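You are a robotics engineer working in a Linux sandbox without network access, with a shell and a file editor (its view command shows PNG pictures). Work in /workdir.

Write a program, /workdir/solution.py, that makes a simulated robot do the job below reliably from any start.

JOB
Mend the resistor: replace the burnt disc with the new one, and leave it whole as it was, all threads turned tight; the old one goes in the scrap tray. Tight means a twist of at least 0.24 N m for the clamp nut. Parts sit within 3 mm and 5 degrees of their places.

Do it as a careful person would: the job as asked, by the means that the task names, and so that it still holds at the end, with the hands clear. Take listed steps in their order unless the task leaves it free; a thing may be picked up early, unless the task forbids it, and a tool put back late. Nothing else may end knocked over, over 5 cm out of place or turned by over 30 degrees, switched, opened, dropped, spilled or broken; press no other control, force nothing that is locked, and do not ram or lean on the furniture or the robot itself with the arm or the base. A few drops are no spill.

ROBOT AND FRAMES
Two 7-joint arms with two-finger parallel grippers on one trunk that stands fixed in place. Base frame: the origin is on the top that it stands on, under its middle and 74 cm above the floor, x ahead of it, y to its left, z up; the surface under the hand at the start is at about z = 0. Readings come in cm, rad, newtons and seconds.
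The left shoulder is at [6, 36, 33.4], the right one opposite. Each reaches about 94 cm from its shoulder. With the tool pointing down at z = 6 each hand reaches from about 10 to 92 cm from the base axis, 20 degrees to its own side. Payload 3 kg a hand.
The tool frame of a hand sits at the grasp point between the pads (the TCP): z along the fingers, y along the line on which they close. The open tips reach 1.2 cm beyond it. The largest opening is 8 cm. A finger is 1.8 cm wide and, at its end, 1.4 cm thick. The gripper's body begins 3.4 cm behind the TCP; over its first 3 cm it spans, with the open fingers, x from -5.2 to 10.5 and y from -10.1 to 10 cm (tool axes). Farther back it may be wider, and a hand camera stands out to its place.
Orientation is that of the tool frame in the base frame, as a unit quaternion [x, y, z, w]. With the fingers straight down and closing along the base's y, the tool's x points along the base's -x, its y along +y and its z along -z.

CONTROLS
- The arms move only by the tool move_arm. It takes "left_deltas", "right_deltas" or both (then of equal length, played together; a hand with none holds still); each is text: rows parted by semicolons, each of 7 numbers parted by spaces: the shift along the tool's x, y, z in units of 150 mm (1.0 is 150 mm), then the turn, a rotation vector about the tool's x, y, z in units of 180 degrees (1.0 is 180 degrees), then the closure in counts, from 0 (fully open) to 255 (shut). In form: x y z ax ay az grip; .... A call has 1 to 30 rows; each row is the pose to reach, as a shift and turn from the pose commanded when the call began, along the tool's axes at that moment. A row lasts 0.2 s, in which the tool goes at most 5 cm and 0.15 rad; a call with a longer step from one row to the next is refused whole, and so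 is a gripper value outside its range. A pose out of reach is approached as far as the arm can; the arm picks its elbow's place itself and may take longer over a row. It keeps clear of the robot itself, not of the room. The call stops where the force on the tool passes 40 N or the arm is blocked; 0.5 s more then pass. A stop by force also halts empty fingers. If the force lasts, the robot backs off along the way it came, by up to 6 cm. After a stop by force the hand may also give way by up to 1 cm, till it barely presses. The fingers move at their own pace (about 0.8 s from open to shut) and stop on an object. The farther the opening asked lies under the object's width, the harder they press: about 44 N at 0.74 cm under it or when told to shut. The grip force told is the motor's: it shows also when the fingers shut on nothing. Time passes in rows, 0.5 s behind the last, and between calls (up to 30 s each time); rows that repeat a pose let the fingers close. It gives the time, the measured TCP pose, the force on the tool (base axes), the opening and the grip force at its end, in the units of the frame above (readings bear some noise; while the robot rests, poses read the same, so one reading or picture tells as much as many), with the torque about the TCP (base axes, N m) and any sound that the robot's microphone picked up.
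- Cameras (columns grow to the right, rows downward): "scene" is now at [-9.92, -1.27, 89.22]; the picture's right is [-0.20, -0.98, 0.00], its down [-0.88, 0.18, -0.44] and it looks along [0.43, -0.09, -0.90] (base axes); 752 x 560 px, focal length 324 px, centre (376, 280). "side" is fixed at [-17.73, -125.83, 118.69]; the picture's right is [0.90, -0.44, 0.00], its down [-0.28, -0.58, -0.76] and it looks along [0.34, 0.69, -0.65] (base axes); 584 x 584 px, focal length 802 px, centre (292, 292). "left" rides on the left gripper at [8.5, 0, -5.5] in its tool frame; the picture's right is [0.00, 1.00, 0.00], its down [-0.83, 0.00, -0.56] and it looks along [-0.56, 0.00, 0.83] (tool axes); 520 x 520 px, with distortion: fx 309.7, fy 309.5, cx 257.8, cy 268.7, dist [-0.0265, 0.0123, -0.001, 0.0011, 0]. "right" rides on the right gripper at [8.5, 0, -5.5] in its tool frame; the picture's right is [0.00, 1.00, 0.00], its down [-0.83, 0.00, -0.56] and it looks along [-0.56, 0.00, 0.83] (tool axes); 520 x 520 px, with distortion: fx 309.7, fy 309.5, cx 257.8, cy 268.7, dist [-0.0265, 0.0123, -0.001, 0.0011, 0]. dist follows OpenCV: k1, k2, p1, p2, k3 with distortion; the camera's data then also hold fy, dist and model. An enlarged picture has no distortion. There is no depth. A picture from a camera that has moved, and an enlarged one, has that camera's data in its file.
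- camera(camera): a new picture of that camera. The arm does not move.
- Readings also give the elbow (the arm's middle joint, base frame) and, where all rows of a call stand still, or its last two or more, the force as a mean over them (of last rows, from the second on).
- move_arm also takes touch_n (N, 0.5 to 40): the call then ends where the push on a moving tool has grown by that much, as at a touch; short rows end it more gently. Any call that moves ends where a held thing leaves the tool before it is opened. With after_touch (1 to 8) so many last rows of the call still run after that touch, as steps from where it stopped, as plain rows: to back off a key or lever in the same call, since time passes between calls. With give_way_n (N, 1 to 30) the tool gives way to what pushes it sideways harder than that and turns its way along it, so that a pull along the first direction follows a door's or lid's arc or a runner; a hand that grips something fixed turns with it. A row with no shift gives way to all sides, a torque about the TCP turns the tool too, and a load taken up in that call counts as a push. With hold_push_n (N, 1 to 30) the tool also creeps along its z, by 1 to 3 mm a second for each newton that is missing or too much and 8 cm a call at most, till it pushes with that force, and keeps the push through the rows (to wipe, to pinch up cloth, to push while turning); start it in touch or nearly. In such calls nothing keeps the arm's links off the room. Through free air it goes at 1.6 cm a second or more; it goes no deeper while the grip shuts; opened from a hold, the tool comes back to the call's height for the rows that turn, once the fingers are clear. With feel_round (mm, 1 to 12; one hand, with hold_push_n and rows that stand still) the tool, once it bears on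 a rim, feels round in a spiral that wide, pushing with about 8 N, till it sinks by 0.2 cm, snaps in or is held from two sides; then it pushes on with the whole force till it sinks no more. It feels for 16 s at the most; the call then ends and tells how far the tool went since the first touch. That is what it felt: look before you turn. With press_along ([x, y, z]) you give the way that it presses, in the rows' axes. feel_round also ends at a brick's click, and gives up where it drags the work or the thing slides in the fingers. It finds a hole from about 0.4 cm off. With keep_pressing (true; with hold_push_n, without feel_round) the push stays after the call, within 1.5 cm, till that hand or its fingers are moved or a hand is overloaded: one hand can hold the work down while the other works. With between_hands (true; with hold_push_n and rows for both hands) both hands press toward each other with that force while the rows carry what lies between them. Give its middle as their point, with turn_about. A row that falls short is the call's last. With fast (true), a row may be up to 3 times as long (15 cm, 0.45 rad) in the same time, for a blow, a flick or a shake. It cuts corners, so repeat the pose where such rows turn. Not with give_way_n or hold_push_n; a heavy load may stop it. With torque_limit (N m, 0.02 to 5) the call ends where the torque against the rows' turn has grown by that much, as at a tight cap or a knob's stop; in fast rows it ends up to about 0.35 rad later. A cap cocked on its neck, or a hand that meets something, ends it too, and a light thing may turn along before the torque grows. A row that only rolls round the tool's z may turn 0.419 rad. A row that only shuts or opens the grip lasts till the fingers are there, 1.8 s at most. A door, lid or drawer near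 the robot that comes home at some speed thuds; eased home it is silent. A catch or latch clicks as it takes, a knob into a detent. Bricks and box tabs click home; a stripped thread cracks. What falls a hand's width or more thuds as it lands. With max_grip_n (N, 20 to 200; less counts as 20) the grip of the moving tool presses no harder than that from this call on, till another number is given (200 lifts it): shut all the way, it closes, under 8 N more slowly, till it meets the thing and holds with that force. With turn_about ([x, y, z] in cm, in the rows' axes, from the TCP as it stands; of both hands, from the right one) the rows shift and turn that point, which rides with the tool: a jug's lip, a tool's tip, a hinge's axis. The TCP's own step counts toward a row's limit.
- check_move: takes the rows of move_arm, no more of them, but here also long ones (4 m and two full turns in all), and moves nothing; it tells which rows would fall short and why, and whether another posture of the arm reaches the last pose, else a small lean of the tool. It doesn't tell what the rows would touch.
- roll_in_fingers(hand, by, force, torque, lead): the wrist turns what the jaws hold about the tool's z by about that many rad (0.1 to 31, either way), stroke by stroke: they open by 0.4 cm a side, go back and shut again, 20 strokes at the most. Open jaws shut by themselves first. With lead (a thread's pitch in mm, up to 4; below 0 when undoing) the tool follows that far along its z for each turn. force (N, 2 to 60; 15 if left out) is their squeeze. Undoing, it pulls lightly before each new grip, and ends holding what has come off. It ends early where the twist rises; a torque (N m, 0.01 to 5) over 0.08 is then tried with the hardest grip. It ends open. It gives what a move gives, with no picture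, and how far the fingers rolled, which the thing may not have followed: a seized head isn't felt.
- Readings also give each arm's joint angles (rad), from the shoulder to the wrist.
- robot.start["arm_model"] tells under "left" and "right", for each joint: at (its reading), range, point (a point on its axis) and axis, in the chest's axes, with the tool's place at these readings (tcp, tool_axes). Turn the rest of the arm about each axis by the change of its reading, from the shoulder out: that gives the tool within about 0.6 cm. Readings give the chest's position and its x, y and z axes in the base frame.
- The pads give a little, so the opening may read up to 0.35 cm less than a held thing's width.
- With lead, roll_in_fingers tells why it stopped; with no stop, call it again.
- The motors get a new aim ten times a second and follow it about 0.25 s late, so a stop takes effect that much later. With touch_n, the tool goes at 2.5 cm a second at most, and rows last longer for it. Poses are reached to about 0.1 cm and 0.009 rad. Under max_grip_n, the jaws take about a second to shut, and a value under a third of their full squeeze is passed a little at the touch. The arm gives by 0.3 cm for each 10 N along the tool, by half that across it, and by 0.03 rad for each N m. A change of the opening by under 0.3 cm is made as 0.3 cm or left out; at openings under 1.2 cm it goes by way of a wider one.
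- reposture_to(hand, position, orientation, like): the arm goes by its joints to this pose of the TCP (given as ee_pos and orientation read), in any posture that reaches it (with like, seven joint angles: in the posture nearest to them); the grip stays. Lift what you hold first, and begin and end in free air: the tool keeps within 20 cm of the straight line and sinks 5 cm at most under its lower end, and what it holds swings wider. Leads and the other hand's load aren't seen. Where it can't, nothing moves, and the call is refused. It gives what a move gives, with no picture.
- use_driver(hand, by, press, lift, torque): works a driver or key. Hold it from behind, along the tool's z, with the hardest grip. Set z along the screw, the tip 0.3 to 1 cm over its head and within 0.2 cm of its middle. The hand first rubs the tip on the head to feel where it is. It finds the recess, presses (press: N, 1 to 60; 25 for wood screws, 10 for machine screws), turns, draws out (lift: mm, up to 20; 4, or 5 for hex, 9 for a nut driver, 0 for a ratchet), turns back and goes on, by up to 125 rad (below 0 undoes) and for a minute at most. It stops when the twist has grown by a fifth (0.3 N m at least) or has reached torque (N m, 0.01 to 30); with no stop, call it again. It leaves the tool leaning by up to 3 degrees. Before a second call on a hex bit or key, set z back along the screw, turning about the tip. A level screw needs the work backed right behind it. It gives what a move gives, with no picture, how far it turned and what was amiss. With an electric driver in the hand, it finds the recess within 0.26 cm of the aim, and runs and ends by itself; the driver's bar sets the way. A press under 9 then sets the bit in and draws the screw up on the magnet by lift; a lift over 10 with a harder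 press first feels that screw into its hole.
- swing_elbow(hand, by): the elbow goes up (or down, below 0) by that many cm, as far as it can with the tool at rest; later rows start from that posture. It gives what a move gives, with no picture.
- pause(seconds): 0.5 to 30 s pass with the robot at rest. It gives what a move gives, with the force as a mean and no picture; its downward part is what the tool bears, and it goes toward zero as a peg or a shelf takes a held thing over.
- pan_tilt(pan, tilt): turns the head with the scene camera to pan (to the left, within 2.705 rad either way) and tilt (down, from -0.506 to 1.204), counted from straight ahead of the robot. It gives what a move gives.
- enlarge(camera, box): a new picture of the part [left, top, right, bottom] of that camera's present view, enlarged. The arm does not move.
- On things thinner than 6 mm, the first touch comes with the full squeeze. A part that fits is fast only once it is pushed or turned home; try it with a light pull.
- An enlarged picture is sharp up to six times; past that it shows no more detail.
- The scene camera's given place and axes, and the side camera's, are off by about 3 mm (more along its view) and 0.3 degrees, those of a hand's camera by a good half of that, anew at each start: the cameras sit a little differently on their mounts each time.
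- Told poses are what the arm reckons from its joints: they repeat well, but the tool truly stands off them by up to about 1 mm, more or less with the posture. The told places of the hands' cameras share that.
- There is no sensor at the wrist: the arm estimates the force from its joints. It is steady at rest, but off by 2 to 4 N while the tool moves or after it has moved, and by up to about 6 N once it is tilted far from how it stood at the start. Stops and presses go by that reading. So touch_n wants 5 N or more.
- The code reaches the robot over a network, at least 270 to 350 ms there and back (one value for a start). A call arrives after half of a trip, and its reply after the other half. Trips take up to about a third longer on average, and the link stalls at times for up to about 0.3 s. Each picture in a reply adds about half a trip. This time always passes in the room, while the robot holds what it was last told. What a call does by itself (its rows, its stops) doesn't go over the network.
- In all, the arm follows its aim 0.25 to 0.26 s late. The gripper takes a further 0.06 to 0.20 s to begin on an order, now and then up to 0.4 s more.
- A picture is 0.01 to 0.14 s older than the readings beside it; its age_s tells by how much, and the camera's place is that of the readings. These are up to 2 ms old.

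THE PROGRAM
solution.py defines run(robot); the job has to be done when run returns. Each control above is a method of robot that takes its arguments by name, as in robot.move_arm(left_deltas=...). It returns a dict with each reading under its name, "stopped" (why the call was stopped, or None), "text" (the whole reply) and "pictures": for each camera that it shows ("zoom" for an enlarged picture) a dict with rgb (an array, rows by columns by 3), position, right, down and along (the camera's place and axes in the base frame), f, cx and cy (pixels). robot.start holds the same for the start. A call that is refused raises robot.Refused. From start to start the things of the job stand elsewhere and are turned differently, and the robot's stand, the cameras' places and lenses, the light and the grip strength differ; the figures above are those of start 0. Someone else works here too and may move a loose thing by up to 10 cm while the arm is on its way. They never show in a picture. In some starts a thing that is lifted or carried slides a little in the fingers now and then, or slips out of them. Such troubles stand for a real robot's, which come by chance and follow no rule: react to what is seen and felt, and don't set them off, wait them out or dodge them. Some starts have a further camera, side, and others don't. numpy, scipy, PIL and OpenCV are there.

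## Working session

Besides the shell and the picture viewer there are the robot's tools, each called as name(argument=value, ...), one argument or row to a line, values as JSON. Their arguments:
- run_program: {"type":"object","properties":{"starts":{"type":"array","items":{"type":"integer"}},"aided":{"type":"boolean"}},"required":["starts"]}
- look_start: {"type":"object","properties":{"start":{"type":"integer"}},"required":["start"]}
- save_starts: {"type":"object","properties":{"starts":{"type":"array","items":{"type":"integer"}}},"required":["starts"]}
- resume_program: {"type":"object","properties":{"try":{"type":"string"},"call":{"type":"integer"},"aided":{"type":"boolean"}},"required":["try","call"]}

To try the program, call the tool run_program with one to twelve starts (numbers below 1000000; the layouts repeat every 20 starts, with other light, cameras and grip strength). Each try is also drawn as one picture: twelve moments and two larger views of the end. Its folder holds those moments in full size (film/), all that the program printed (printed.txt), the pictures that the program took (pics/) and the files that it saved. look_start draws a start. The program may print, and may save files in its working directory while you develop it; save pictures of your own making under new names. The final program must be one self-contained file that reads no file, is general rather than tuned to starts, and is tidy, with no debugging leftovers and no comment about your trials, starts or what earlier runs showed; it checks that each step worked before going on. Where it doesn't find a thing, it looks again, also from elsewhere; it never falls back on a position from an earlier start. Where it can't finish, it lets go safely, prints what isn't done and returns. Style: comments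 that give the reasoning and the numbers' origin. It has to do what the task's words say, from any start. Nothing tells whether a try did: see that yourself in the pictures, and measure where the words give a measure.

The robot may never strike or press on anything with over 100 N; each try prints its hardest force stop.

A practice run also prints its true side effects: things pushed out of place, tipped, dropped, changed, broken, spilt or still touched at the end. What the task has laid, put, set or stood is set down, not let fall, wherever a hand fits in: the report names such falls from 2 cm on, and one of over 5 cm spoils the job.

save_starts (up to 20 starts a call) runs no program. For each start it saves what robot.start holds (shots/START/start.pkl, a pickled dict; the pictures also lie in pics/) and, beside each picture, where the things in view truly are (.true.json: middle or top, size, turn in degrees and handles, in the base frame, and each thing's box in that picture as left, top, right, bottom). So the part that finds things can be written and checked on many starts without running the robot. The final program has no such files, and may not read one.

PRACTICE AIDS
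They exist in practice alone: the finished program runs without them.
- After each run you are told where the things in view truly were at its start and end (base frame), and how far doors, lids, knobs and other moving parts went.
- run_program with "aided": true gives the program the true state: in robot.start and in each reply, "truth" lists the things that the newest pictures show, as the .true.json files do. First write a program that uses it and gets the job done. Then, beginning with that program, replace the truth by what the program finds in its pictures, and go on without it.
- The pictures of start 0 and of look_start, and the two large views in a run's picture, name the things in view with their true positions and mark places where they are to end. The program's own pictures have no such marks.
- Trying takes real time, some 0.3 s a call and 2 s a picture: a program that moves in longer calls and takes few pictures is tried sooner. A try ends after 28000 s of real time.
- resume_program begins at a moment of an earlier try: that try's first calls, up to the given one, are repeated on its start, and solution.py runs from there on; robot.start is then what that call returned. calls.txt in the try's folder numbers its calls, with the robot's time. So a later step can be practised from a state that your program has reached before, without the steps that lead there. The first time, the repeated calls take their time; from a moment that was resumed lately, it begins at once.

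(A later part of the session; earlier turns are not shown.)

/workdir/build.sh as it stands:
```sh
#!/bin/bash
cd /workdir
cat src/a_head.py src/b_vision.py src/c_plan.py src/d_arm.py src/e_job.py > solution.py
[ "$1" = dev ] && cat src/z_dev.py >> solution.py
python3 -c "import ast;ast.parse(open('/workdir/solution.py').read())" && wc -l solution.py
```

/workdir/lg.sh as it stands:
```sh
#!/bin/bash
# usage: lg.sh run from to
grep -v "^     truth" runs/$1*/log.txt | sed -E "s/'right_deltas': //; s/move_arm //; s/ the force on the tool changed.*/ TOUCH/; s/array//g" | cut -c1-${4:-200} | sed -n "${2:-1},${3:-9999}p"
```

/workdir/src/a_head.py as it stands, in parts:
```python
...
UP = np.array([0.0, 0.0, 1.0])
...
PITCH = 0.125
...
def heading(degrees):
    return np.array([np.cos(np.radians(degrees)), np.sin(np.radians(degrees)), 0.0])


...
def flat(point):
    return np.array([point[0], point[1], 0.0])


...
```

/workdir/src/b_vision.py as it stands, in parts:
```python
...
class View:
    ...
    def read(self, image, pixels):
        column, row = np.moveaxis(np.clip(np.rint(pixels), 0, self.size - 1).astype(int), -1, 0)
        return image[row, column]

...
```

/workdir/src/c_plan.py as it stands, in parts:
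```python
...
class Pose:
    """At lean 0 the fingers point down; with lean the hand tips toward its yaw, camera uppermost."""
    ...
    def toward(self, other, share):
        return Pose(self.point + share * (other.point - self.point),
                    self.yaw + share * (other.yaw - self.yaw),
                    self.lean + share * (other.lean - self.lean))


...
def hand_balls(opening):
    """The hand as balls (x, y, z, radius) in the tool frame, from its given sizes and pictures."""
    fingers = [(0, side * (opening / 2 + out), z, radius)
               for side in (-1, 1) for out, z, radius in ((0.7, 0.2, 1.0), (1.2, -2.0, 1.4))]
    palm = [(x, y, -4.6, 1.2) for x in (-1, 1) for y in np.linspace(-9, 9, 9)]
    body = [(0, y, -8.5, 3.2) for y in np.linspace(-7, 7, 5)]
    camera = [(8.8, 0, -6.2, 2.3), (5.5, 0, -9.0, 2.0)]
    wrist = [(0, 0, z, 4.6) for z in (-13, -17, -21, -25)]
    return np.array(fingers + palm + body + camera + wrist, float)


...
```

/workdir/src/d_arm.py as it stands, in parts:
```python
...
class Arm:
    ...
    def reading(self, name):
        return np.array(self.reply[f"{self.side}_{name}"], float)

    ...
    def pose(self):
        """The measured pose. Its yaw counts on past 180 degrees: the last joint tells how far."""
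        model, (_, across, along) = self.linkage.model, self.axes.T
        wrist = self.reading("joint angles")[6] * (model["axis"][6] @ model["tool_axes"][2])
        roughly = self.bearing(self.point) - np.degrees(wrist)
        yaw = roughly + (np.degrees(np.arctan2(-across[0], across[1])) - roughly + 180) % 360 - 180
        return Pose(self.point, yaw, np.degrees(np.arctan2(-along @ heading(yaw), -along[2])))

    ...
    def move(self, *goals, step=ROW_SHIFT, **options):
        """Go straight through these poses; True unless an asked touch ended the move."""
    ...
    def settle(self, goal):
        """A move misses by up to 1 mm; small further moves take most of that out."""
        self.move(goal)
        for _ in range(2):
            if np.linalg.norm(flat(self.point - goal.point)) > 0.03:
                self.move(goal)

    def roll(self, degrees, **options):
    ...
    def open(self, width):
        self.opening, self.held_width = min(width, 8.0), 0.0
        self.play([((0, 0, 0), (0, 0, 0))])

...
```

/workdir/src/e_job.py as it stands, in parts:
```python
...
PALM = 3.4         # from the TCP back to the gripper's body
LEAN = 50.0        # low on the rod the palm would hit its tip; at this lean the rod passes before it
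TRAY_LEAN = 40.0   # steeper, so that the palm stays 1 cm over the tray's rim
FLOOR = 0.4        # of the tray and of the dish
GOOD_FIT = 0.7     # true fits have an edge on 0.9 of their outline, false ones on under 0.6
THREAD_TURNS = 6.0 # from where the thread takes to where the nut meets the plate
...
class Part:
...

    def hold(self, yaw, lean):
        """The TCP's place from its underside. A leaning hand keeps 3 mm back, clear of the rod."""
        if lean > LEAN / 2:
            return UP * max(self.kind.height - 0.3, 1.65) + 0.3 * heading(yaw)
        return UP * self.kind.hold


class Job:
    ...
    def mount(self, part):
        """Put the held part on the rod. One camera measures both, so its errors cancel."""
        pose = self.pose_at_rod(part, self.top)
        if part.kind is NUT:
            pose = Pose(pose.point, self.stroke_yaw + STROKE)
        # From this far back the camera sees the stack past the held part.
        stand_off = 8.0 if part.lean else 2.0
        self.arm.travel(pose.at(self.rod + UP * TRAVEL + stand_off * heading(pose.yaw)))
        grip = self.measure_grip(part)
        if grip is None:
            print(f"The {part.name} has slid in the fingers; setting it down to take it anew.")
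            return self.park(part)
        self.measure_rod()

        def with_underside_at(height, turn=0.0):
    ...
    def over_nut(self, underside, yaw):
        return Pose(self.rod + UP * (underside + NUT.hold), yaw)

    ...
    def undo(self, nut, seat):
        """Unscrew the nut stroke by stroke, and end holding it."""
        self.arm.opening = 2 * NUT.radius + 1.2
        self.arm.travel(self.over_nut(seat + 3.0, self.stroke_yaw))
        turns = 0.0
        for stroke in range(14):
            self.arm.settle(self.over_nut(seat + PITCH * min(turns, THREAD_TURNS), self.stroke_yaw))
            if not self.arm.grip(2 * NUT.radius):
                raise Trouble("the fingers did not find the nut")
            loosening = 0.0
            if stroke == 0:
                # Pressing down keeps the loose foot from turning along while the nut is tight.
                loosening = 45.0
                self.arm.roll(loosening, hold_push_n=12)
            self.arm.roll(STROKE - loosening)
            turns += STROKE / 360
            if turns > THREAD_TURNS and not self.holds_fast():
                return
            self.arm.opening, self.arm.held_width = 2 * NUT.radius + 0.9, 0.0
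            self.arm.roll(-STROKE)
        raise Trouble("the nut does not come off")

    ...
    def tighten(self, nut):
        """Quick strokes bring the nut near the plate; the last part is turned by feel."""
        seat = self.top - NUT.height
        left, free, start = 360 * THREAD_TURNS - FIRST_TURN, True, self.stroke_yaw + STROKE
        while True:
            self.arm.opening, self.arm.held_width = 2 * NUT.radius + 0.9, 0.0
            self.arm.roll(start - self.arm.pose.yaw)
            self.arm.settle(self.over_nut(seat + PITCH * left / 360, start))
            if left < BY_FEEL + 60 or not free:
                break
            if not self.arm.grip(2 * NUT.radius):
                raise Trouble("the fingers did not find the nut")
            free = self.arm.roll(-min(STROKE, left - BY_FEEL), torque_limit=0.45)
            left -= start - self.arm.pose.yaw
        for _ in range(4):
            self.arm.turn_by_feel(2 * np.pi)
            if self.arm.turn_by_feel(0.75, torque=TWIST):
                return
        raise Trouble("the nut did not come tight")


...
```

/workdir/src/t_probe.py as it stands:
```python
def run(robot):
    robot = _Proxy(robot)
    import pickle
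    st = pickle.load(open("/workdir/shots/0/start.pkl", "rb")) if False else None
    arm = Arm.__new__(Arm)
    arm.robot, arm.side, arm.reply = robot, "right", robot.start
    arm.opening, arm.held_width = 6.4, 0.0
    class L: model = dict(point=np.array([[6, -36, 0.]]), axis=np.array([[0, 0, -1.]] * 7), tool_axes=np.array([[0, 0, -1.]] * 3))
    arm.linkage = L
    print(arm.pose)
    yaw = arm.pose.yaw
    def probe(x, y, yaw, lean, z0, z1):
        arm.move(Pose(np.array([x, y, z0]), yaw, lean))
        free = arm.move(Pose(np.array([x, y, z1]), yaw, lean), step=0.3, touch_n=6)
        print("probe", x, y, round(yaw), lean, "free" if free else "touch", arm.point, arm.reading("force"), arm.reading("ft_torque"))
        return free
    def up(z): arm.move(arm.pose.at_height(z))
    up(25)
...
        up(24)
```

resume_program(
  try="011_start0",
  call=107,
)

```text
start 0: the program ran to its end; ended at 332 s after 40 calls; force stops 1, the hardest at 40 N; side effects: none; picture: runs/015_start0/film.png
truly, at the start (base frame, cm): blue disc middle [31.0, -5.5, 6.1], turned -90.0 degrees; cooling fin middle [31.0, -5.5, 7.9], turned -90.0 degrees; new disc middle [33.5, 28.3, 1.5], turned 18.0 degrees; cooling fin middle [31.0, -5.5, 11.5], turned -90.0 degrees; blue disc middle [31.0, -5.5, 13.3], turned -90.0 degrees; brass pressure plate middle [31.0, -5.5, 15.0], turned -90.0 degrees; clamp nut middle [31.0, -5.5, 16.5], turned -90.0 degrees; burnt disc middle [31.0, -5.5, 9.7], turned -90.0 degrees; pulse scrap top [33.0, -34.5, 0.4], turned -90.0 degrees; leaflet middle [58.9, -15.3, 13.3], turned -86.0 degrees; scrap tray middle [33.0, -34.5, 1.5], turned -90.0 degrees
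truly, at the end (base frame, cm): blue disc middle [31.1, -5.6, 6.1], turned -91.0 degrees; cooling fin middle [31.1, -5.6, 7.9], turned -91.0 degrees; new disc middle [33.5, 28.3, 1.5], turned 18.0 degrees; cooling fin middle [19.0, 0.3, 0.7], turned -3.0 degrees; blue disc middle [46.1, 12.4, 1.1], turned -93.0 degrees; brass pressure plate middle [28.1, 15.3, 0.6], turned -99.0 degrees; clamp nut middle [37.1, 12.4, 1.0], turned 155.0 degrees; burnt disc middle [32.8, -34.7, 1.5], turned -106.0 degrees; pulse scrap top [33.0, -34.5, 0.4], turned -90.0 degrees; resistor foot middle [31.0, -5.6, 8.5], turned -91.0 degrees; spares dish middle [33.5, 28.3, 0.8], turned -72.0 degrees; leaflet middle [58.9, -15.3, 13.3], turned -86.0 degrees; reference transmitter middle [50.0, 98.0, 10.0], turned 8.0 degrees
Pose(point=array([34.07, 28.99,  9.06]), yaw=np.float64(-10.426068620363424), lean=np.float64(49.872780857773094))
probe 49 35 0 50 touch [49.03 34.94  1.41] [1.7 1.8 2.2] [-0.46 -0.13 -0.02]
probe 49 35 0 56 touch [49.02 35.06  1.78] [2.5 1.1 1.9] [-0.3  -0.11  0.08]
probe 49 35 0 62 touch [49.04 34.97  2.45] [2.6 0.3 1. ] [-0.42  0.   -0.12]
probe 49 35 0 68 touch [49.08 35.    3.08] [2.9 0.5 0.6] [-0.12  0.05  0.02]
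probe 49 35 0 74 touch [49.07 34.97  3.72] [4.1 0.4 2.5] [-0.15 -0.17 -0.08]
probe 45 45 0 0 touch [45.02 44.95  1.2 ] [-0.8  0.9  1.3] [-0.23 -0.32  0.17]
probe 45 49 0 0 touch [45.03 49.01  2.53] [0.6 0.9 1.7] [-0.24 -0.15  0.1 ]
probe 45 51 0 0 touch [45.11 51.03  2.55] [-0.9  0.6  1.9] [-0.14 -0.51  0.12]
probe 45 53 0 0 touch [44.98 52.94  4.29] [-1.7  1.9  1.8] [-0.38 -0.33  0.13]
probe 45 55 0 0 touch [44.94 54.96  7.21] [0.1 0.  1.5] [-0.07 -0.27  0.23]
probe 45 57 0 0 touch [45.01 56.98  7.2 ] [-2.2  2.5  3.4] [-0.26 -0.37  0.23]
```

View /tmp/m.png

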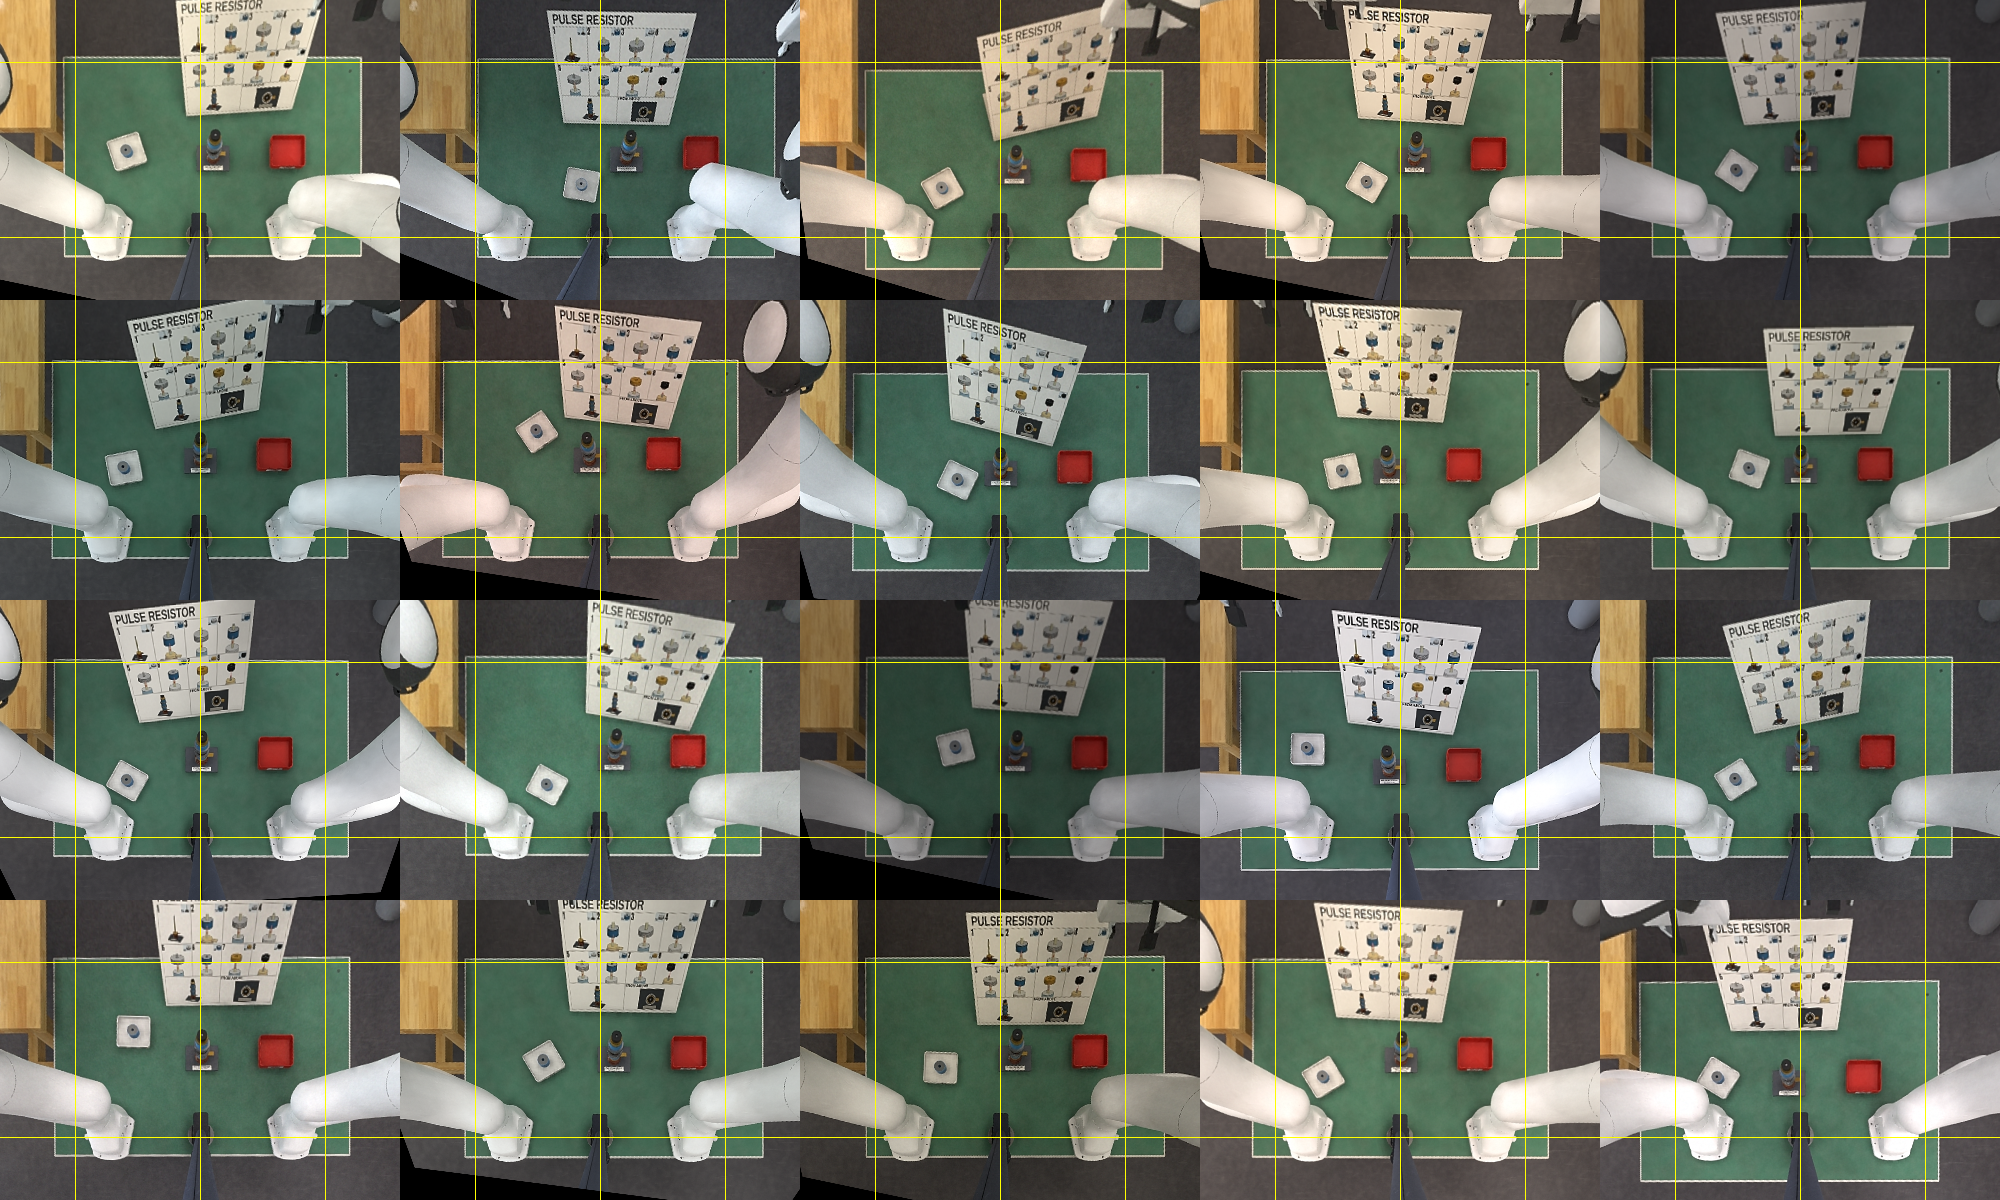

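```bash
cd /workdir && python3 - <<'EOF'
s=open('src/t_probe.py').read()
i=s.index("    up(25)")
s=s[:i]+"""    up(25)
    rod = np.array([31.085, -5.61, 0])
    for back, lean in ((0.3, 50), (0.3, 46), (0.3, 43), (0.3, 40), (0.3, 36), (0.3, 30), (0.3, 20), (0.0, 43)):
        p = rod + back * heading(64)
        arm.move(Pose(p + 24 * UP, 64, lean))
        arm.move(Pose(p + 19 * UP, 64, lean))
        free = arm.move(Pose(p + 10.2 * UP, 64, lean), touch_n=5)
        print("rod", back, lean, "free" if free else "touch", arm.point, arm.reading("force"))
        up(24)
"""
open('src/t_probe.py','w').write(s)
EOF
cat src/a_head.py src/b_vision.py src/c_plan.py src/d_arm.py src/e_job.py src/z_dev.py src/t_probe.py > solution.py
```

```text
(no output)
```

resume_program(
  try="011_start0",
  call=107,
  aided=true,
)

```text
start 0: the program ran to its end; ended at 313 s after 33 calls; force stops 0; side effects: none; picture: runs/016_start0/film.png
truly, at the start (base frame, cm): blue disc middle [31.0, -5.5, 6.1], turned -90.0 degrees; cooling fin middle [31.0, -5.5, 7.9], turned -90.0 degrees; new disc middle [33.5, 28.3, 1.5], turned 18.0 degrees; cooling fin middle [31.0, -5.5, 11.5], turned -90.0 degrees; blue disc middle [31.0, -5.5, 13.3], turned -90.0 degrees; brass pressure plate middle [31.0, -5.5, 15.0], turned -90.0 degrees; clamp nut middle [31.0, -5.5, 16.5], turned -90.0 degrees; burnt disc middle [31.0, -5.5, 9.7], turned -90.0 degrees; pulse scrap top [33.0, -34.5, 0.4], turned -90.0 degrees; leaflet middle [58.9, -15.3, 13.3], turned -86.0 degrees; scrap tray middle [33.0, -34.5, 1.5], turned -90.0 degrees
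truly, at the end (base frame, cm): blue disc middle [31.1, -5.6, 6.1], turned -91.0 degrees; cooling fin middle [31.1, -5.6, 7.9], turned -91.0 degrees; new disc middle [33.5, 28.3, 1.5], turned 18.0 degrees; cooling fin middle [19.0, 0.3, 0.7], turned -3.0 degrees; blue disc middle [46.1, 12.4, 1.1], turned -93.0 degrees; brass pressure plate middle [28.1, 15.3, 0.6], turned -99.0 degrees; clamp nut middle [37.1, 12.4, 1.0], turned 155.0 degrees; burnt disc middle [32.8, -34.7, 1.5], turned -106.0 degrees; pulse scrap top [33.0, -34.5, 0.4], turned -90.0 degrees; resistor foot middle [31.0, -5.6, 8.5], turned -91.0 degrees; leaflet middle [58.9, -15.3, 13.3], turned -86.0 degrees; scrap tray middle [33.0, -34.5, 1.5], turned -90.0 degrees; spares dish middle [33.5, 28.3, 0.8], turned -72.0 degrees
Pose(point=array([34.07, 28.99,  9.06]), yaw=np.float64(-10.426068620363424), lean=np.float64(49.872780857773094))
rod 0.3 50 free [31.21 -5.37 10.25] [ 0.6  0.3 -0.8]
rod 0.3 46 free [31.2  -5.36 10.19] [ 0.1  1.  -3. ]
rod 0.3 43 free [31.16 -5.34 10.26] [-0.7  1.8 -0.3]
rod 0.3 40 free [31.18 -5.26 10.16] [ 0.   2.2 -0.7]
rod 0.3 36 free [31.21 -5.31 10.23] [ 1.4  0.2 -2.3]
rod 0.3 30 free [31.22 -5.3  10.22] [ 1.4 -0.3 -0.7]
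rod 0.3 20 touch [31.27 -5.24 13.35] [-0.3  0.9  0.2]
rod 0.0 43 free [31.12 -5.66 10.28] [ 0.4  0.6 -1.7]
```

```bash
cd /workdir && ./lg.sh 011 1 150 170
```

```text
  #1 3.3 {'left_deltas': '13 rows'} p[35.97, 53.99, 43.94] F[-0.9, 2.1, 1.8] Tz 0.22 w8.0 j[-0.02 -0.73 -0.39  2.41 -0.26  1.43 -0.28]  
survey()
  #2 5.8 {'8 rows'} p[35.94, -54.0, 44.01] F[-0.5, 2.2, 0.4] Tz 0.08 w8.0 j[-0.15 -0.7  -0.3   2.41 -0.19  1.42 -0.35]  
  #3 enlarge {'camera': 'scene', 'box': [131, 123, 552, 437]}
    Solid(centre=([31.5, -5.3,  0. ]), yaw=np.float64(0.0), size=(10.0, 13.0, 1.0), radius=0.0, hollow=False) Solid(centre=([ 33.7, -33.2,   0. ]), yaw=np.float64(-90.0),
calibrate()
  #4 11.3 {'14 rows'} p[31.54, -5.32, 22.38] F[-1.2, -0.2, 0.9] Tz 0.15 w8.0 j[ 0.41 -0.31  0.48  2.68  0.21  0.75  0.12]  
fit_stack(2.0)
  #5 enlarge {'camera': 'right', 'box': [139, 165, 379, 405]}
     fits [([30.765, -5.602, 0.111], np.float64(0.96)), ([30.775, -5.595, 0.08], np.float64(0.96))]
   -> Fit(base=([30.77, -5.6 ,  0.11]), axis=([0., 0., 1.]), share=np.float64(0.9642276422764228))
  #6 15.8 {'14 rows'} p[30.81, -5.6, 22.46] F[-1.2, 1.1, 1.4] Tz 0.11 w8.0 j[ 0.67 -0.31  0.23  2.71  0.1   0.74 -1.37]  
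fit_stack(1.0)
  #7 enlarge {'camera': 'right', 'box': [162, 187, 357, 382]}
     fits [([31.045, -5.757, 0.036], np.float64(0.98)), ([31.053, -5.766, 0.063], np.float64(0.98))]
   -> Fit(base=([31.05, -5.76,  0.04]), axis=([0., 0., 1.]), share=np.float64(0.9801084990958409))
  #8 22.2 {'23 rows'} p[31.03, -5.74, 22.53] F[0.2, 0.9, -0.6] Tz 0.16 w8.0 j[ 0.22 -0.38  0.69  2.69  0.34  0.78  1.34]  
  #9 23.6 {'3 rows'} p[31.03, -5.76, 22.52] F[0.1, 1.5, 0.8] Tz 0.12 w8.0 j[ 0.18 -0.4   0.73  2.69  0.38  0.78  1.58]  
fit_stack(1.0)
  #10 enlarge {'camera': 'right', 'box': [160, 186, 355, 381]}
     fits [([30.931, -5.341, 0.07], np.float64(0.95)), ([30.939, -5.351, 0.04], np.float64(0.95))]
   -> Fit(base=([30.93, -5.34,  0.07]), axis=([0., 0., 1.]), share=np.float64(0.9536178107606679))
   rod [30.988, -5.549, 0.0] camera error [0.207, 0.074, -0.072]
burnt_is_on_top()
   burnt_is_on_top -> False
bring(clamp nut, mat)
lift_off(clamp nut)
undo(clamp nut, 15.6)
  #11 25.8 {'3 rows'} p[30.98, -5.54, 20.26] F[-2.0, 1.6, -0.5] Tz 0.11 w4.5 j[ 0.16 -0.32  0.77  2.7   0.35  0.71  1.59]  
  #12 26.9 {'1 rows'} p[30.97, -5.55, 17.23] F[0.2, 0.8, 0.8] Tz 0.22 w4.5 j[ 0.12 -0.23  0.81  2.73  0.3   0.58  1.63]  
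  #13 28.3 {'1 rows'} p[31.01, -5.53, 17.25] F[-3.6, -1.0, 10.0] Tz 0.3 w3.18 j[ 0.12 -0.23  0.81  2.73  0.3   0.58  1.63]  
  #14 30.0 {'3 rows', 'hold_push_n': 12} p[31.0, -5.48, 17.22] F[-4.8, 5.4, 8.2] Tz 0.07 w3.16 j[ 0.24 -0.2   0.69  2.73  0.24  0.58  0.9 ]  
  #15 33.3 {'12 rows'} p[31.03, -5.45, 17.31] F[-2.6, 0.1, 10.8] Tz 0.06 w3.18 j[ 0.73 -0.17  0.16  2.74  0.05  0.56 -3.21]  
  #16 37.6 {'14 rows'} p[30.99, -5.56, 16.89] F[-1.7, 0.0, -1.0] Tz 0.15 w4.18 j[ 0.18 -0.2   0.74  2.74  0.25  0.56  1.68]  
  #17 38.7 {'1 rows'} p[30.96, -5.56, 17.34] F[0.2, 1.1, -0.5] Tz 0.19 w4.18 j[ 0.2  -0.22  0.73  2.73  0.27  0.59  1.65]  
  #18 39.9 {'1 rows'} p[30.97, -5.56, 17.34] F[0.2, 1.1, -0.5] Tz 0.2 w4.18 j[ 0.2  -0.22  0.73  2.73  0.27  0.59  1.65]  
  #19 41.3 {'1 rows'} p[30.97, -5.43, 17.32] F[-0.1, 4.7, 1.2] Tz 0.18 w3.18 j[ 0.19 -0.21  0.74  2.73  0.26  0.58  1.67]  
  #20 45.1 {'14 rows'} p[31.03, -5.45, 17.4] F[-0.5, 1.7, 2.7] Tz 0.12 w3.18 j[ 0.79 -0.17  0.1   2.73  0.04  0.57 -3.21]  
  #21 49.0 {'14 rows'} p[31.01, -5.53, 17.3] F[-0.7, 1.9, 0.3] Tz 0.05 w4.18 j[ 0.17 -0.22  0.76  2.73  0.27  0.59  1.67]  
  #22 50.0 {'1 rows'} p[30.98, -5.56, 17.54] F[-1.1, 0.7, 0.2] Tz 0.06 w4.18 j[ 0.18 -0.23  0.75  2.73  0.28  0.59  1.64]  
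  #23 51.3 {'1 rows'} p[31.02, -5.55, 17.52] F[-0.4, 1.0, 1.1] Tz 0.06 w3.18 j[ 0.18 -0.23  0.75  2.73  0.28  0.59  1.64]  
  #24 55.0 {'14 rows'} p[30.97, -5.53, 17.64] F[0.8, 0.9, 3.3] Tz -0.03 w3.18 j[ 0.8  -0.17  0.09  2.74  0.03  0.58 -3.21]  
  #25 59.0 {'14 rows'} p[30.98, -5.55, 17.49] F[-0.2, 0.8, 1.0] Tz 0.03 w4.18 j[ 0.18 -0.23  0.75  2.73  0.27  0.59  1.65]  
  #26 60.0 {'1 rows'} p[30.97, -5.54, 17.59] F[-0.8, 0.5, -0.8] Tz 0.02 w4.18 j[ 0.18 -0.23  0.75  2.73  0.28  0.6   1.65]  
  #27 61.8 {'1 rows'} p[31.01, -5.51, 17.59] F[0.7, 2.2, 0.5] Tz 0.06 w3.18 j[ 0.18 -0.23  0.75  2.73  0.28  0.6   1.65]  
  #28 65.5 {'14 rows'} p[30.96, -5.48, 17.68] F[-0.5, -1.7, 2.7] Tz 0.03 w3.18 j[ 0.79 -0.17  0.1   2.73  0.03  0.58 -3.21]  
  #29 69.4 {'14 rows'} p[31.0, -5.5, 17.52] F[0.2, 1.2, 0.9] Tz 0.04 w4.28 j[ 0.22 -0.22  0.71  2.73  0.26  0.58  1.66]  
  #30 70.5 {'1 rows'} p[31.01, -5.62, 17.73] F[-0.3, 1.3, 0.2] Tz 0.01 w4.28 j[ 0.22 -0.23  0.7   2.73  0.27  0.6   1.65]  
  #31 71.6 {'1 rows'} p[30.91, -5.45, 17.61] F[-0.6, 0.6, 0.0] Tz 0.03 w4.28 j[ 0.21 -0.22  0.71  2.72  0.26  0.61  1.67]  
  #32 72.6 {'1 rows'} p[30.97, -5.59, 17.6] F[-0.2, 0.3, 0.1] Tz -0.02 w4.28 j[ 0.21 -0.22  0.71  2.73  0.25  0.6   1.67]  
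  #33 74.4 {'1 rows'} p[31.02, -5.55, 17.61] F[3.0, 2.7, 0.8] Tz 0.07 w3.18 j[ 0.22 -0.22  0.71  2.73  0.26  0.59  1.66]  
  #34 78.0 {'14 rows'} p[31.03, -5.63, 17.71] F[1.9, -0.7, 3.7] Tz 0.12 w3.18 j[ 0.83 -0.18  0.06  2.74  0.01  0.58 -3.19]  
  #35 81.9 {'14 rows'} p[31.06, -5.61, 17.66] F[-0.6, 0.5, -0.5] Tz 0.26 w4.28 j[ 0.19 -0.23  0.74  2.73  0.27  0.59  1.66]  
  #36 82.9 {'1 rows'} p[30.96, -5.54, 17.74] F[-1.4, 0.1, 0.4] Tz 0.2 w4.28 j[ 0.19 -0.23  0.74  2.73  0.27  0.6   1.66]  
  #37 84.9 {'1 rows'} p[31.0, -5.51, 17.72] F[3.5, 0.8, 0.0] Tz 0.25 w3.18 j[ 0.19 -0.23  0.74  2.72  0.27  0.61  1.65]  
  #38 88.7 {'14 rows'} p[31.08, -5.53, 17.82] F[2.9, -2.4, 1.6] Tz 0.18 w3.18 j[ 0.8  -0.18  0.08  2.73  0.03  0.59 -3.21]  
  #39 93.0 {'14 rows'} p[30.94, -5.51, 17.72] F[-0.5, 0.6, -1.7] Tz 0.14 w4.28 j[ 0.22 -0.22  0.71  2.73  0.25  0.61  1.67]  
  #40 94.1 {'1 rows'} p[31.04, -5.55, 17.83] F[-0.2, 1.2, -0.2] Tz 0.15 w4.28 j[ 0.23 -0.23  0.7   2.73  0.27  0.6   1.65]  
  #41 95.3 {'1 rows'} p[30.92, -5.55, 17.83] F[-1.7, 1.5, -0.7] Tz 0.1 w4.28 j[ 0.22 -0.23  0.7   2.73  0.26  0.61  1.66]  
  #42 96.3 {'1 rows'} p[31.05, -5.58, 17.9] F[-1.6, 1.0, 0.6] Tz 0.01 w4.28 j[ 0.23 -0.23  0.7   2.73  0.27  0.6   1.66]  
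  #43 98.1 {'1 rows'} p[31.04, -5.59, 17.9] F[-1.4, 1.1, 1.1] Tz 0.0 w3.18 j[ 0.23 -0.23  0.7   2.73  0.27  0.6   1.66]  
  #44 101.7 {'14 rows'} p[31.03, -5.57, 18.0] F[-0.4, -0.4, 2.0] Tz 0.15 w3.18 j[ 0.84 -0.18  0.05  2.73  0.01  0.59 -3.19]  
  #45 105.6 {'14 rows'} p[31.04, -5.57, 17.88] F[0.0, 1.2, 0.3] Tz 0.14 w4.28 j[ 0.24 -0.23  0.68  2.73  0.25  0.6   1.68]  
  #46 106.6 {'1 rows'} p[30.95, -5.56, 17.98] F[-0.6, 0.5, -0.8] Tz 0.1 w4.28 j[ 0.25 -0.23  0.68  2.73  0.25  0.61  1.67]  
  #47 107.7 {'1 rows'} p[30.95, -5.56, 17.97] F[-0.6, 0.5, -0.8] Tz 0.08 w4.28 j[ 0.25 -0.23  0.68  2.73  0.25  0.61  1.67]  
  #48 108.8 {'1 rows'} p[31.03, -5.5, 17.93] F[0.8, 1.0, 0.1] Tz 0.07 w4.28 j[ 0.24 -0.22  0.68  2.72  0.25  0.61  1.67]  
  #49 110.2 {'1 rows'} p[30.98, -5.52, 17.93] F[-2.0, 0.2, 0.2] Tz 0.05 w3.18 j[ 0.24 -0.23  0.68  2.73  0.25  0.61  1.67]  
  #50 113.9 {'14 rows'} p[31.05, -5.5, 17.98] F[1.3, 0.6, 1.2] Tz 0.0 w3.18 j[ 0.84 -0.18  0.05  2.73  0.02  0.59 -3.19]  
holds_fast()
  #51 116.2 {'7 rows', 'touch_n': 7.0} p[31.03, -5.54, 18.55] F[-0.1, 1.0, -0.5] Tz 0.07 w3.18 j[ 0.84 -0.2   0.05  2.73  0.02  0.61 -3.19]  
   holds_fast -> False
  #52 117.3 {'1 rows', 'touch_n': 8.0} p[31.03, -5.55, 19.21] F[-0.3, 0.4, -0.9] Tz 0.05 w3.18 j[ 0.84 -0.22  0.05  2.72  0.02  0.63 -3.19]  
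   lift_off -> True
park(clamp nut)
free_spot(clamp nut, -0.10279143649223285)
   free_spot -> Pose(point=([36.99, 12.45,  1.65]), yaw=np.float64(-25.37168006914107), lean=np.float64(-0.10279143649223285))
  #53 128.3 {'23 rows'} p[34.95, 6.17, 22.43] F[-0.9, 0.1, -1.1] Tz 0.27 w3.18 j[ 0.66  0.04  0.31  2.32 -0.02  0.78 -0.15]  
  #54 132.5 {'17 rows'} p[36.96, 12.49, 3.28] F[-1.4, 0.0, -0.9] Tz 0.15 w3.18 j[ 0.84  0.6   0.15  2.09 -0.2   0.45  1.57]  
set_down(clamp nut, Pose(point=([36.99, 12.45,  1.65]), yaw=np.float64(-25.37168006914107), lean=np.float64(-0.10279143649223285)))
  #55 135.1 {'9 rows', 'touch_n': 6.0} p[36.98, 12.47, 1.63] F[-1.2, -0.3, 0.2] Tz 0.08 w3.18 j[ 0.85  0.64  0.14  2.08 -0.2   0.43  1.59] stopped in row 9 (right hand): 
  #56 136.4 {'1 rows'} p[36.97, 12.48, 1.62] F[-1.2, -0.1, -0.2] Tz 0.07 w4.48 j[ 0.85  0.64  0.14  2.08 -0.2   0.43  1.59]  
  #57 137.6 {'2 rows'} p[36.86, 12.35, 8.63] F[-0.2, 0.3, -1.1] Tz 0.0 w4.48 j[ 0.82  0.47  0.17  2.13 -0.15  0.55  1.55]  
sight(clamp nut, [36.99 12.45  1.65], 1.5)
  #58 enlarge {'camera': 'right', 'box': [189, 192, 333, 336]}
     fits [([37.036, 12.417, -0.0], np.float64(0.98)), ([36.418, 12.739, -0.0], np.float64(0.27))]
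   sight -> [37.04 12.42 -0.  ]
burnt_is_on_top()
   burnt_is_on_top -> False
bring(pressure plate, mat)
lift_off(pressure plate)
pose_at_rod(pressure plate, 14.4)
   pose_at_rod -> Pose(point=([30.99, -5.55, 15.85]), yaw=np.float64(-25.37168006914107), lean=0.0)
  #59 141.2 {'10 rows'} p[31.1, -5.52, 22.55] F[0.1, -0.3, -0.5] Tz 0.11 w5.98 j[ 0.72 -0.3   0.17  2.7   0.07  0.74  1.27]  
measure_rod()
fit_stack(1.0)
  #60 enlarge {'camera': 'right', 'box': [168, 170, 344, 347]}
     fits [([31.104, -5.587, 0.005], np.float64(0.98)), ([31.552, -5.859, -0.0], np.float64(0.33))]
   -> Fit(base=([31.1 , -5.59,  0.  ]), axis=([0., 0., 1.]), share=np.float64(0.9760147601476015))
     refine [31.032, -5.603, 0.0] [0.0, 0.0, 1.0] 0.8
   rod [31.032, -5.603, 0.0]
close_on(pressure plate, Pose(point=([31.03, -5.6 , 15.85]), yaw=np.float64(-25.06994955739748), lean=0.0))
  #61 143.2 {'2 rows'} p[31.06, -5.66, 17.29] F[1.0, 1.0, 0.0] Tz 0.14 w5.98 j[ 0.7  -0.17  0.19  2.73  0.06  0.57  1.27]  
  #62 144.8 {'1 rows', 'touch_n': 6.0} p[30.94, -5.6, 15.83] F[0.2, -0.3, 0.0] Tz 0.0 w5.98 j[ 0.7  -0.13  0.19  2.75  0.05  0.51  1.28]  
  #63 146.2 {'1 rows'} p[30.97, -5.54, 15.82] F[-0.3, -0.9, 0.2] Tz 0.07 w3.84 j[ 0.7  -0.13  0.19  2.75  0.05  0.51  1.28]  
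   close_on -> True
  #64 148.3 {'1 rows', 'touch_n': 8.0} p[30.96, -5.58, 19.09] F[-0.6, 0.4, -1.6] Tz -0.01 w3.76 j[ 0.7  -0.22  0.19  2.73  0.07  0.63  1.27]  
   lift_off -> True
park(pressure plate)
free_spot(pressure plate, -0.13675371393401636)
   free_spot -> Pose(point=([28.03, 15.4 ,  1.45]), yaw=np.float64(-25.471860892518627), lean=np.float64(-0.13675371393401636))
  #65 156.8 {'11 rows'} p[28.08, 15.54, 2.96] F[-0.6, 0.9, -2.1] Tz 0.1 w3.76 j[ 0.94  0.59  0.2   2.14 -0.27  0.43  1.8 ]  
set_down(pressure plate, Pose(point=([28.03, 15.4 ,  1.45]), yaw=np.float64(-25.471860892518627), lean=np.float64(-0.13675371393401636)))
  #66 159.1 {'8 rows', 'touch_n': 6.0} p[28.03, 15.36, 1.46] F[0.5, 0.9, -0.1] Tz 0.22 w3.76 j[ 0.95  0.62  0.18  2.13 -0.28  0.41  1.81] stopped in row 7 (right hand): T
  #67 160.6 {'1 rows'} p[28.03, 15.36, 1.46] F[1.6, -0.2, 0.0] Tz 0.22 w5.16 j[ 0.95  0.62  0.18  2.13 -0.28  0.41  1.81]  
  #68 161.9 {'2 rows'} p[28.12, 15.4, 8.44] F[-0.7, -0.4, 0.7] Tz 0.01 w5.16 j[ 0.91  0.46  0.24  2.18 -0.22  0.53  1.76]  
sight(pressure plate, [28.03 15.4   1.45], 1.5)
  #69 enlarge {'camera': 'right', 'box': [178, 181, 336, 339]}
     fits [([28.086, 15.271, 0.041], np.float64(0.99)), ([28.695, 15.06, -0.0], np.float64(0.2))]
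   sight -> [28.09 15.27  0.04]
burnt_is_on_top()
pose_at_rod(top disc, 12.2)
   pose_at_rod -> Pose(point=([31.03, -5.6 , 14.35]), yaw=np.float64(-25.471860892518627), lean=0.0)
  #70 165.3 {'10 rows'} p[31.1, -5.57, 22.55] F[-0.5, 0.9, -1.0] Tz -0.06 w6.36 j[ 0.71 -0.3   0.18  2.69  0.08  0.75  1.26]  
measure_rod()
fit_stack(1.0)
  #71 enlarge {'camera': 'right', 'box': [175, 166, 340, 331]}
     fits [([31.086, -5.572, -0.008], np.float64(0.97)), ([30.395, -5.004, -0.0], np.float64(0.34))]
   -> Fit(base=([31.09, -5.57, -0.01]), axis=([0., 0., 1.]), share=np.float64(0.9715447154471545))
     refine [31.018, -5.6, -0.0] [0.0, 0.0, 1.0] 0.85
   rod [31.018, -5.6, 0.0]
   burnt_is_on_top -> False
bring(top disc, mat)
lift_off(top disc)
pose_at_rod(top disc, 12.2)
   pose_at_rod -> Pose(point=([31.02, -5.6 , 14.35]), yaw=np.float64(-25.453366172380562), lean=0.0)
measure_rod()
fit_stack(1.0)
  #72 enlarge {'camera': 'right', 'box': [175, 166, 340, 331]}
     fits [([31.083, -5.579, -0.009], np.float64(0.97)), ([30.364, -4.988, 0.001], np.float64(0.35))]
   -> Fit(base=([31.08, -5.58, -0.01]), axis=([0., 0., 1.]), share=np.float64(0.9654471544715447))
     refine [31.012, -5.609, -0.0] [0.0, 0.0, 1.0] 0.85
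   rod [31.012, -5.609, 0.0]
close_on(top disc, Pose(point=([31.01, -5.61, 14.35]), yaw=np.float64(-25.2932006138019), lean=0.0))
  #73 168.0 {'2 rows'} p[31.04, -5.6, 16.8] F[-0.8, -0.1, 1.0] Tz 0.2 w6.36 j[ 0.69 -0.15  0.2   2.74  0.06  0.55  1.28]  
  #74 169.8 {'1 rows', 'touch_n': 6.0} p[30.98, -5.68, 14.32] F[-0.1, 1.3, 0.2] Tz 0.18 w6.36 j[ 0.68 -0.08  0.21  2.75  0.04  0.47  1.31]  
  #75 171.8 {'1 rows'} p[30.98, -5.61, 14.35] F[-1.4, 1.1, -1.3] Tz 0.15 w4.3 j[ 0.68 -0.08  0.21  2.75  0.03  0.47  1.31]  
   close_on -> True
  #76 174.8 {'2 rows', 'touch_n': 8.0} p[30.94, -5.65, 19.77] F[0.0, 0.9, -2.0] Tz 0.06 w4.3 j[ 0.69 -0.24  0.21  2.72  0.07  0.65  1.28]  
   lift_off -> True
park(top disc)
```

```bash
cd /workdir && python3 - <<'EOF'
import re
def sub(path, old, new, count=1):
    s=open(path).read()
    assert old in s, (path, old)
    open(path,'w').write(s.replace(old,new,count))
sub('src/c_plan.py', """    body = [(0, y, -8.5, 3.2) for y in np.linspace(-7, 7, 5)]
""", """    ridge = [(-4.4, y, -5.2, 1.05) for y in np.linspace(-7, 7, 9)]      # opposite the camera
    body = [(0, y, -8.5, 3.2) for y in np.linspace(-7, 7, 5)]
""")
sub('src/c_plan.py', "fingers + palm + body", "fingers + palm + ridge + body")
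sub('src/d_arm.py', """        self.move(goal)
        for _ in range(2):
            if np.linalg.norm(flat(self.point - goal.point)) > 0.03:
                self.move(goal)
""", """        self.move(goal)
        for _ in range(3):
            if np.linalg.norm(flat(self.point - goal.point)) > 0.04:
                self.move(self.pose.toward(goal, 0.6))      # a full correction overshoots
""")
e='src/e_job.py'
sub(e, """LEAN = 50.0        # low on the rod the palm would hit its tip; at this lean the rod passes before it
TRAY_LEAN = 40.0   # steeper, so that the palm stays 1 cm over the tray's rim
""", """LEAN = 37.0        # low on the rod the palm would hit its tip; leaning, it passes 5 mm behind it
TRAY_LEAN = 30.0   # steeper, so that the hand's ridge stays 1 cm over the tray's rim
""")
sub(e, """    def hold(self, yaw, lean):
        \"\"\"The TCP's place from its underside. A leaning hand keeps 3 mm back, clear of the rod.\"\"\"
        if lean > LEAN / 2:
            return UP * max(self.kind.height - 0.3, 1.65) + 0.3 * heading(yaw)
        return UP * self.kind.hold
""", """    def hold(self, lean):
        \"\"\"The TCP's place from its underside. A leaning finger's corner hangs 1.5 cm under the TCP.\"\"\"
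        return UP * (max(self.kind.height - 0.3, 1.65) if lean > LEAN / 2 else self.kind.hold)
""")
s=open(e).read()
s=re.sub(r"\.hold\((?:yaw|0\.0|pose\.yaw), ", ".hold(", s)
s=s.replace("stand_off = 8.0 if part.lean else 2.0","stand_off = 5.0 if part.lean else 2.0")
s=s.replace("""            self.arm.settle(self.over_nut(seat + PITCH * min(turns, THREAD_TURNS), self.stroke_yaw))""","""            self.arm.move(self.over_nut(seat + PITCH * min(turns, THREAD_TURNS), self.stroke_yaw))""")
s=s.replace("""            self.arm.settle(self.over_nut(seat + PITCH * left / 360, start))""","""            self.arm.move(self.over_nut(seat + PITCH * left / 360, start))""")
open(e,'w').write(s)
EOF
grep -n "hold(" src/e_job.py; ./build.sh dev
```

```text
33:    def hold(self, lean):
174:            pose = Pose(base + part.hold(lean), yaw, lean)
251:            if not self.close_on(part, Pose(self.rod + UP * seat + part.hold(part.lean), yaw, part.lean)):
256:        clear = self.arm.pose.at_height(ROD_TOP + 0.5 + part.hold(part.lean)[2])
273:        pose, part.base = pose.at(base + part.hold(pose.lean)), base
320:        base = pose.point - part.hold(pose.lean)
1149 solution.py
```

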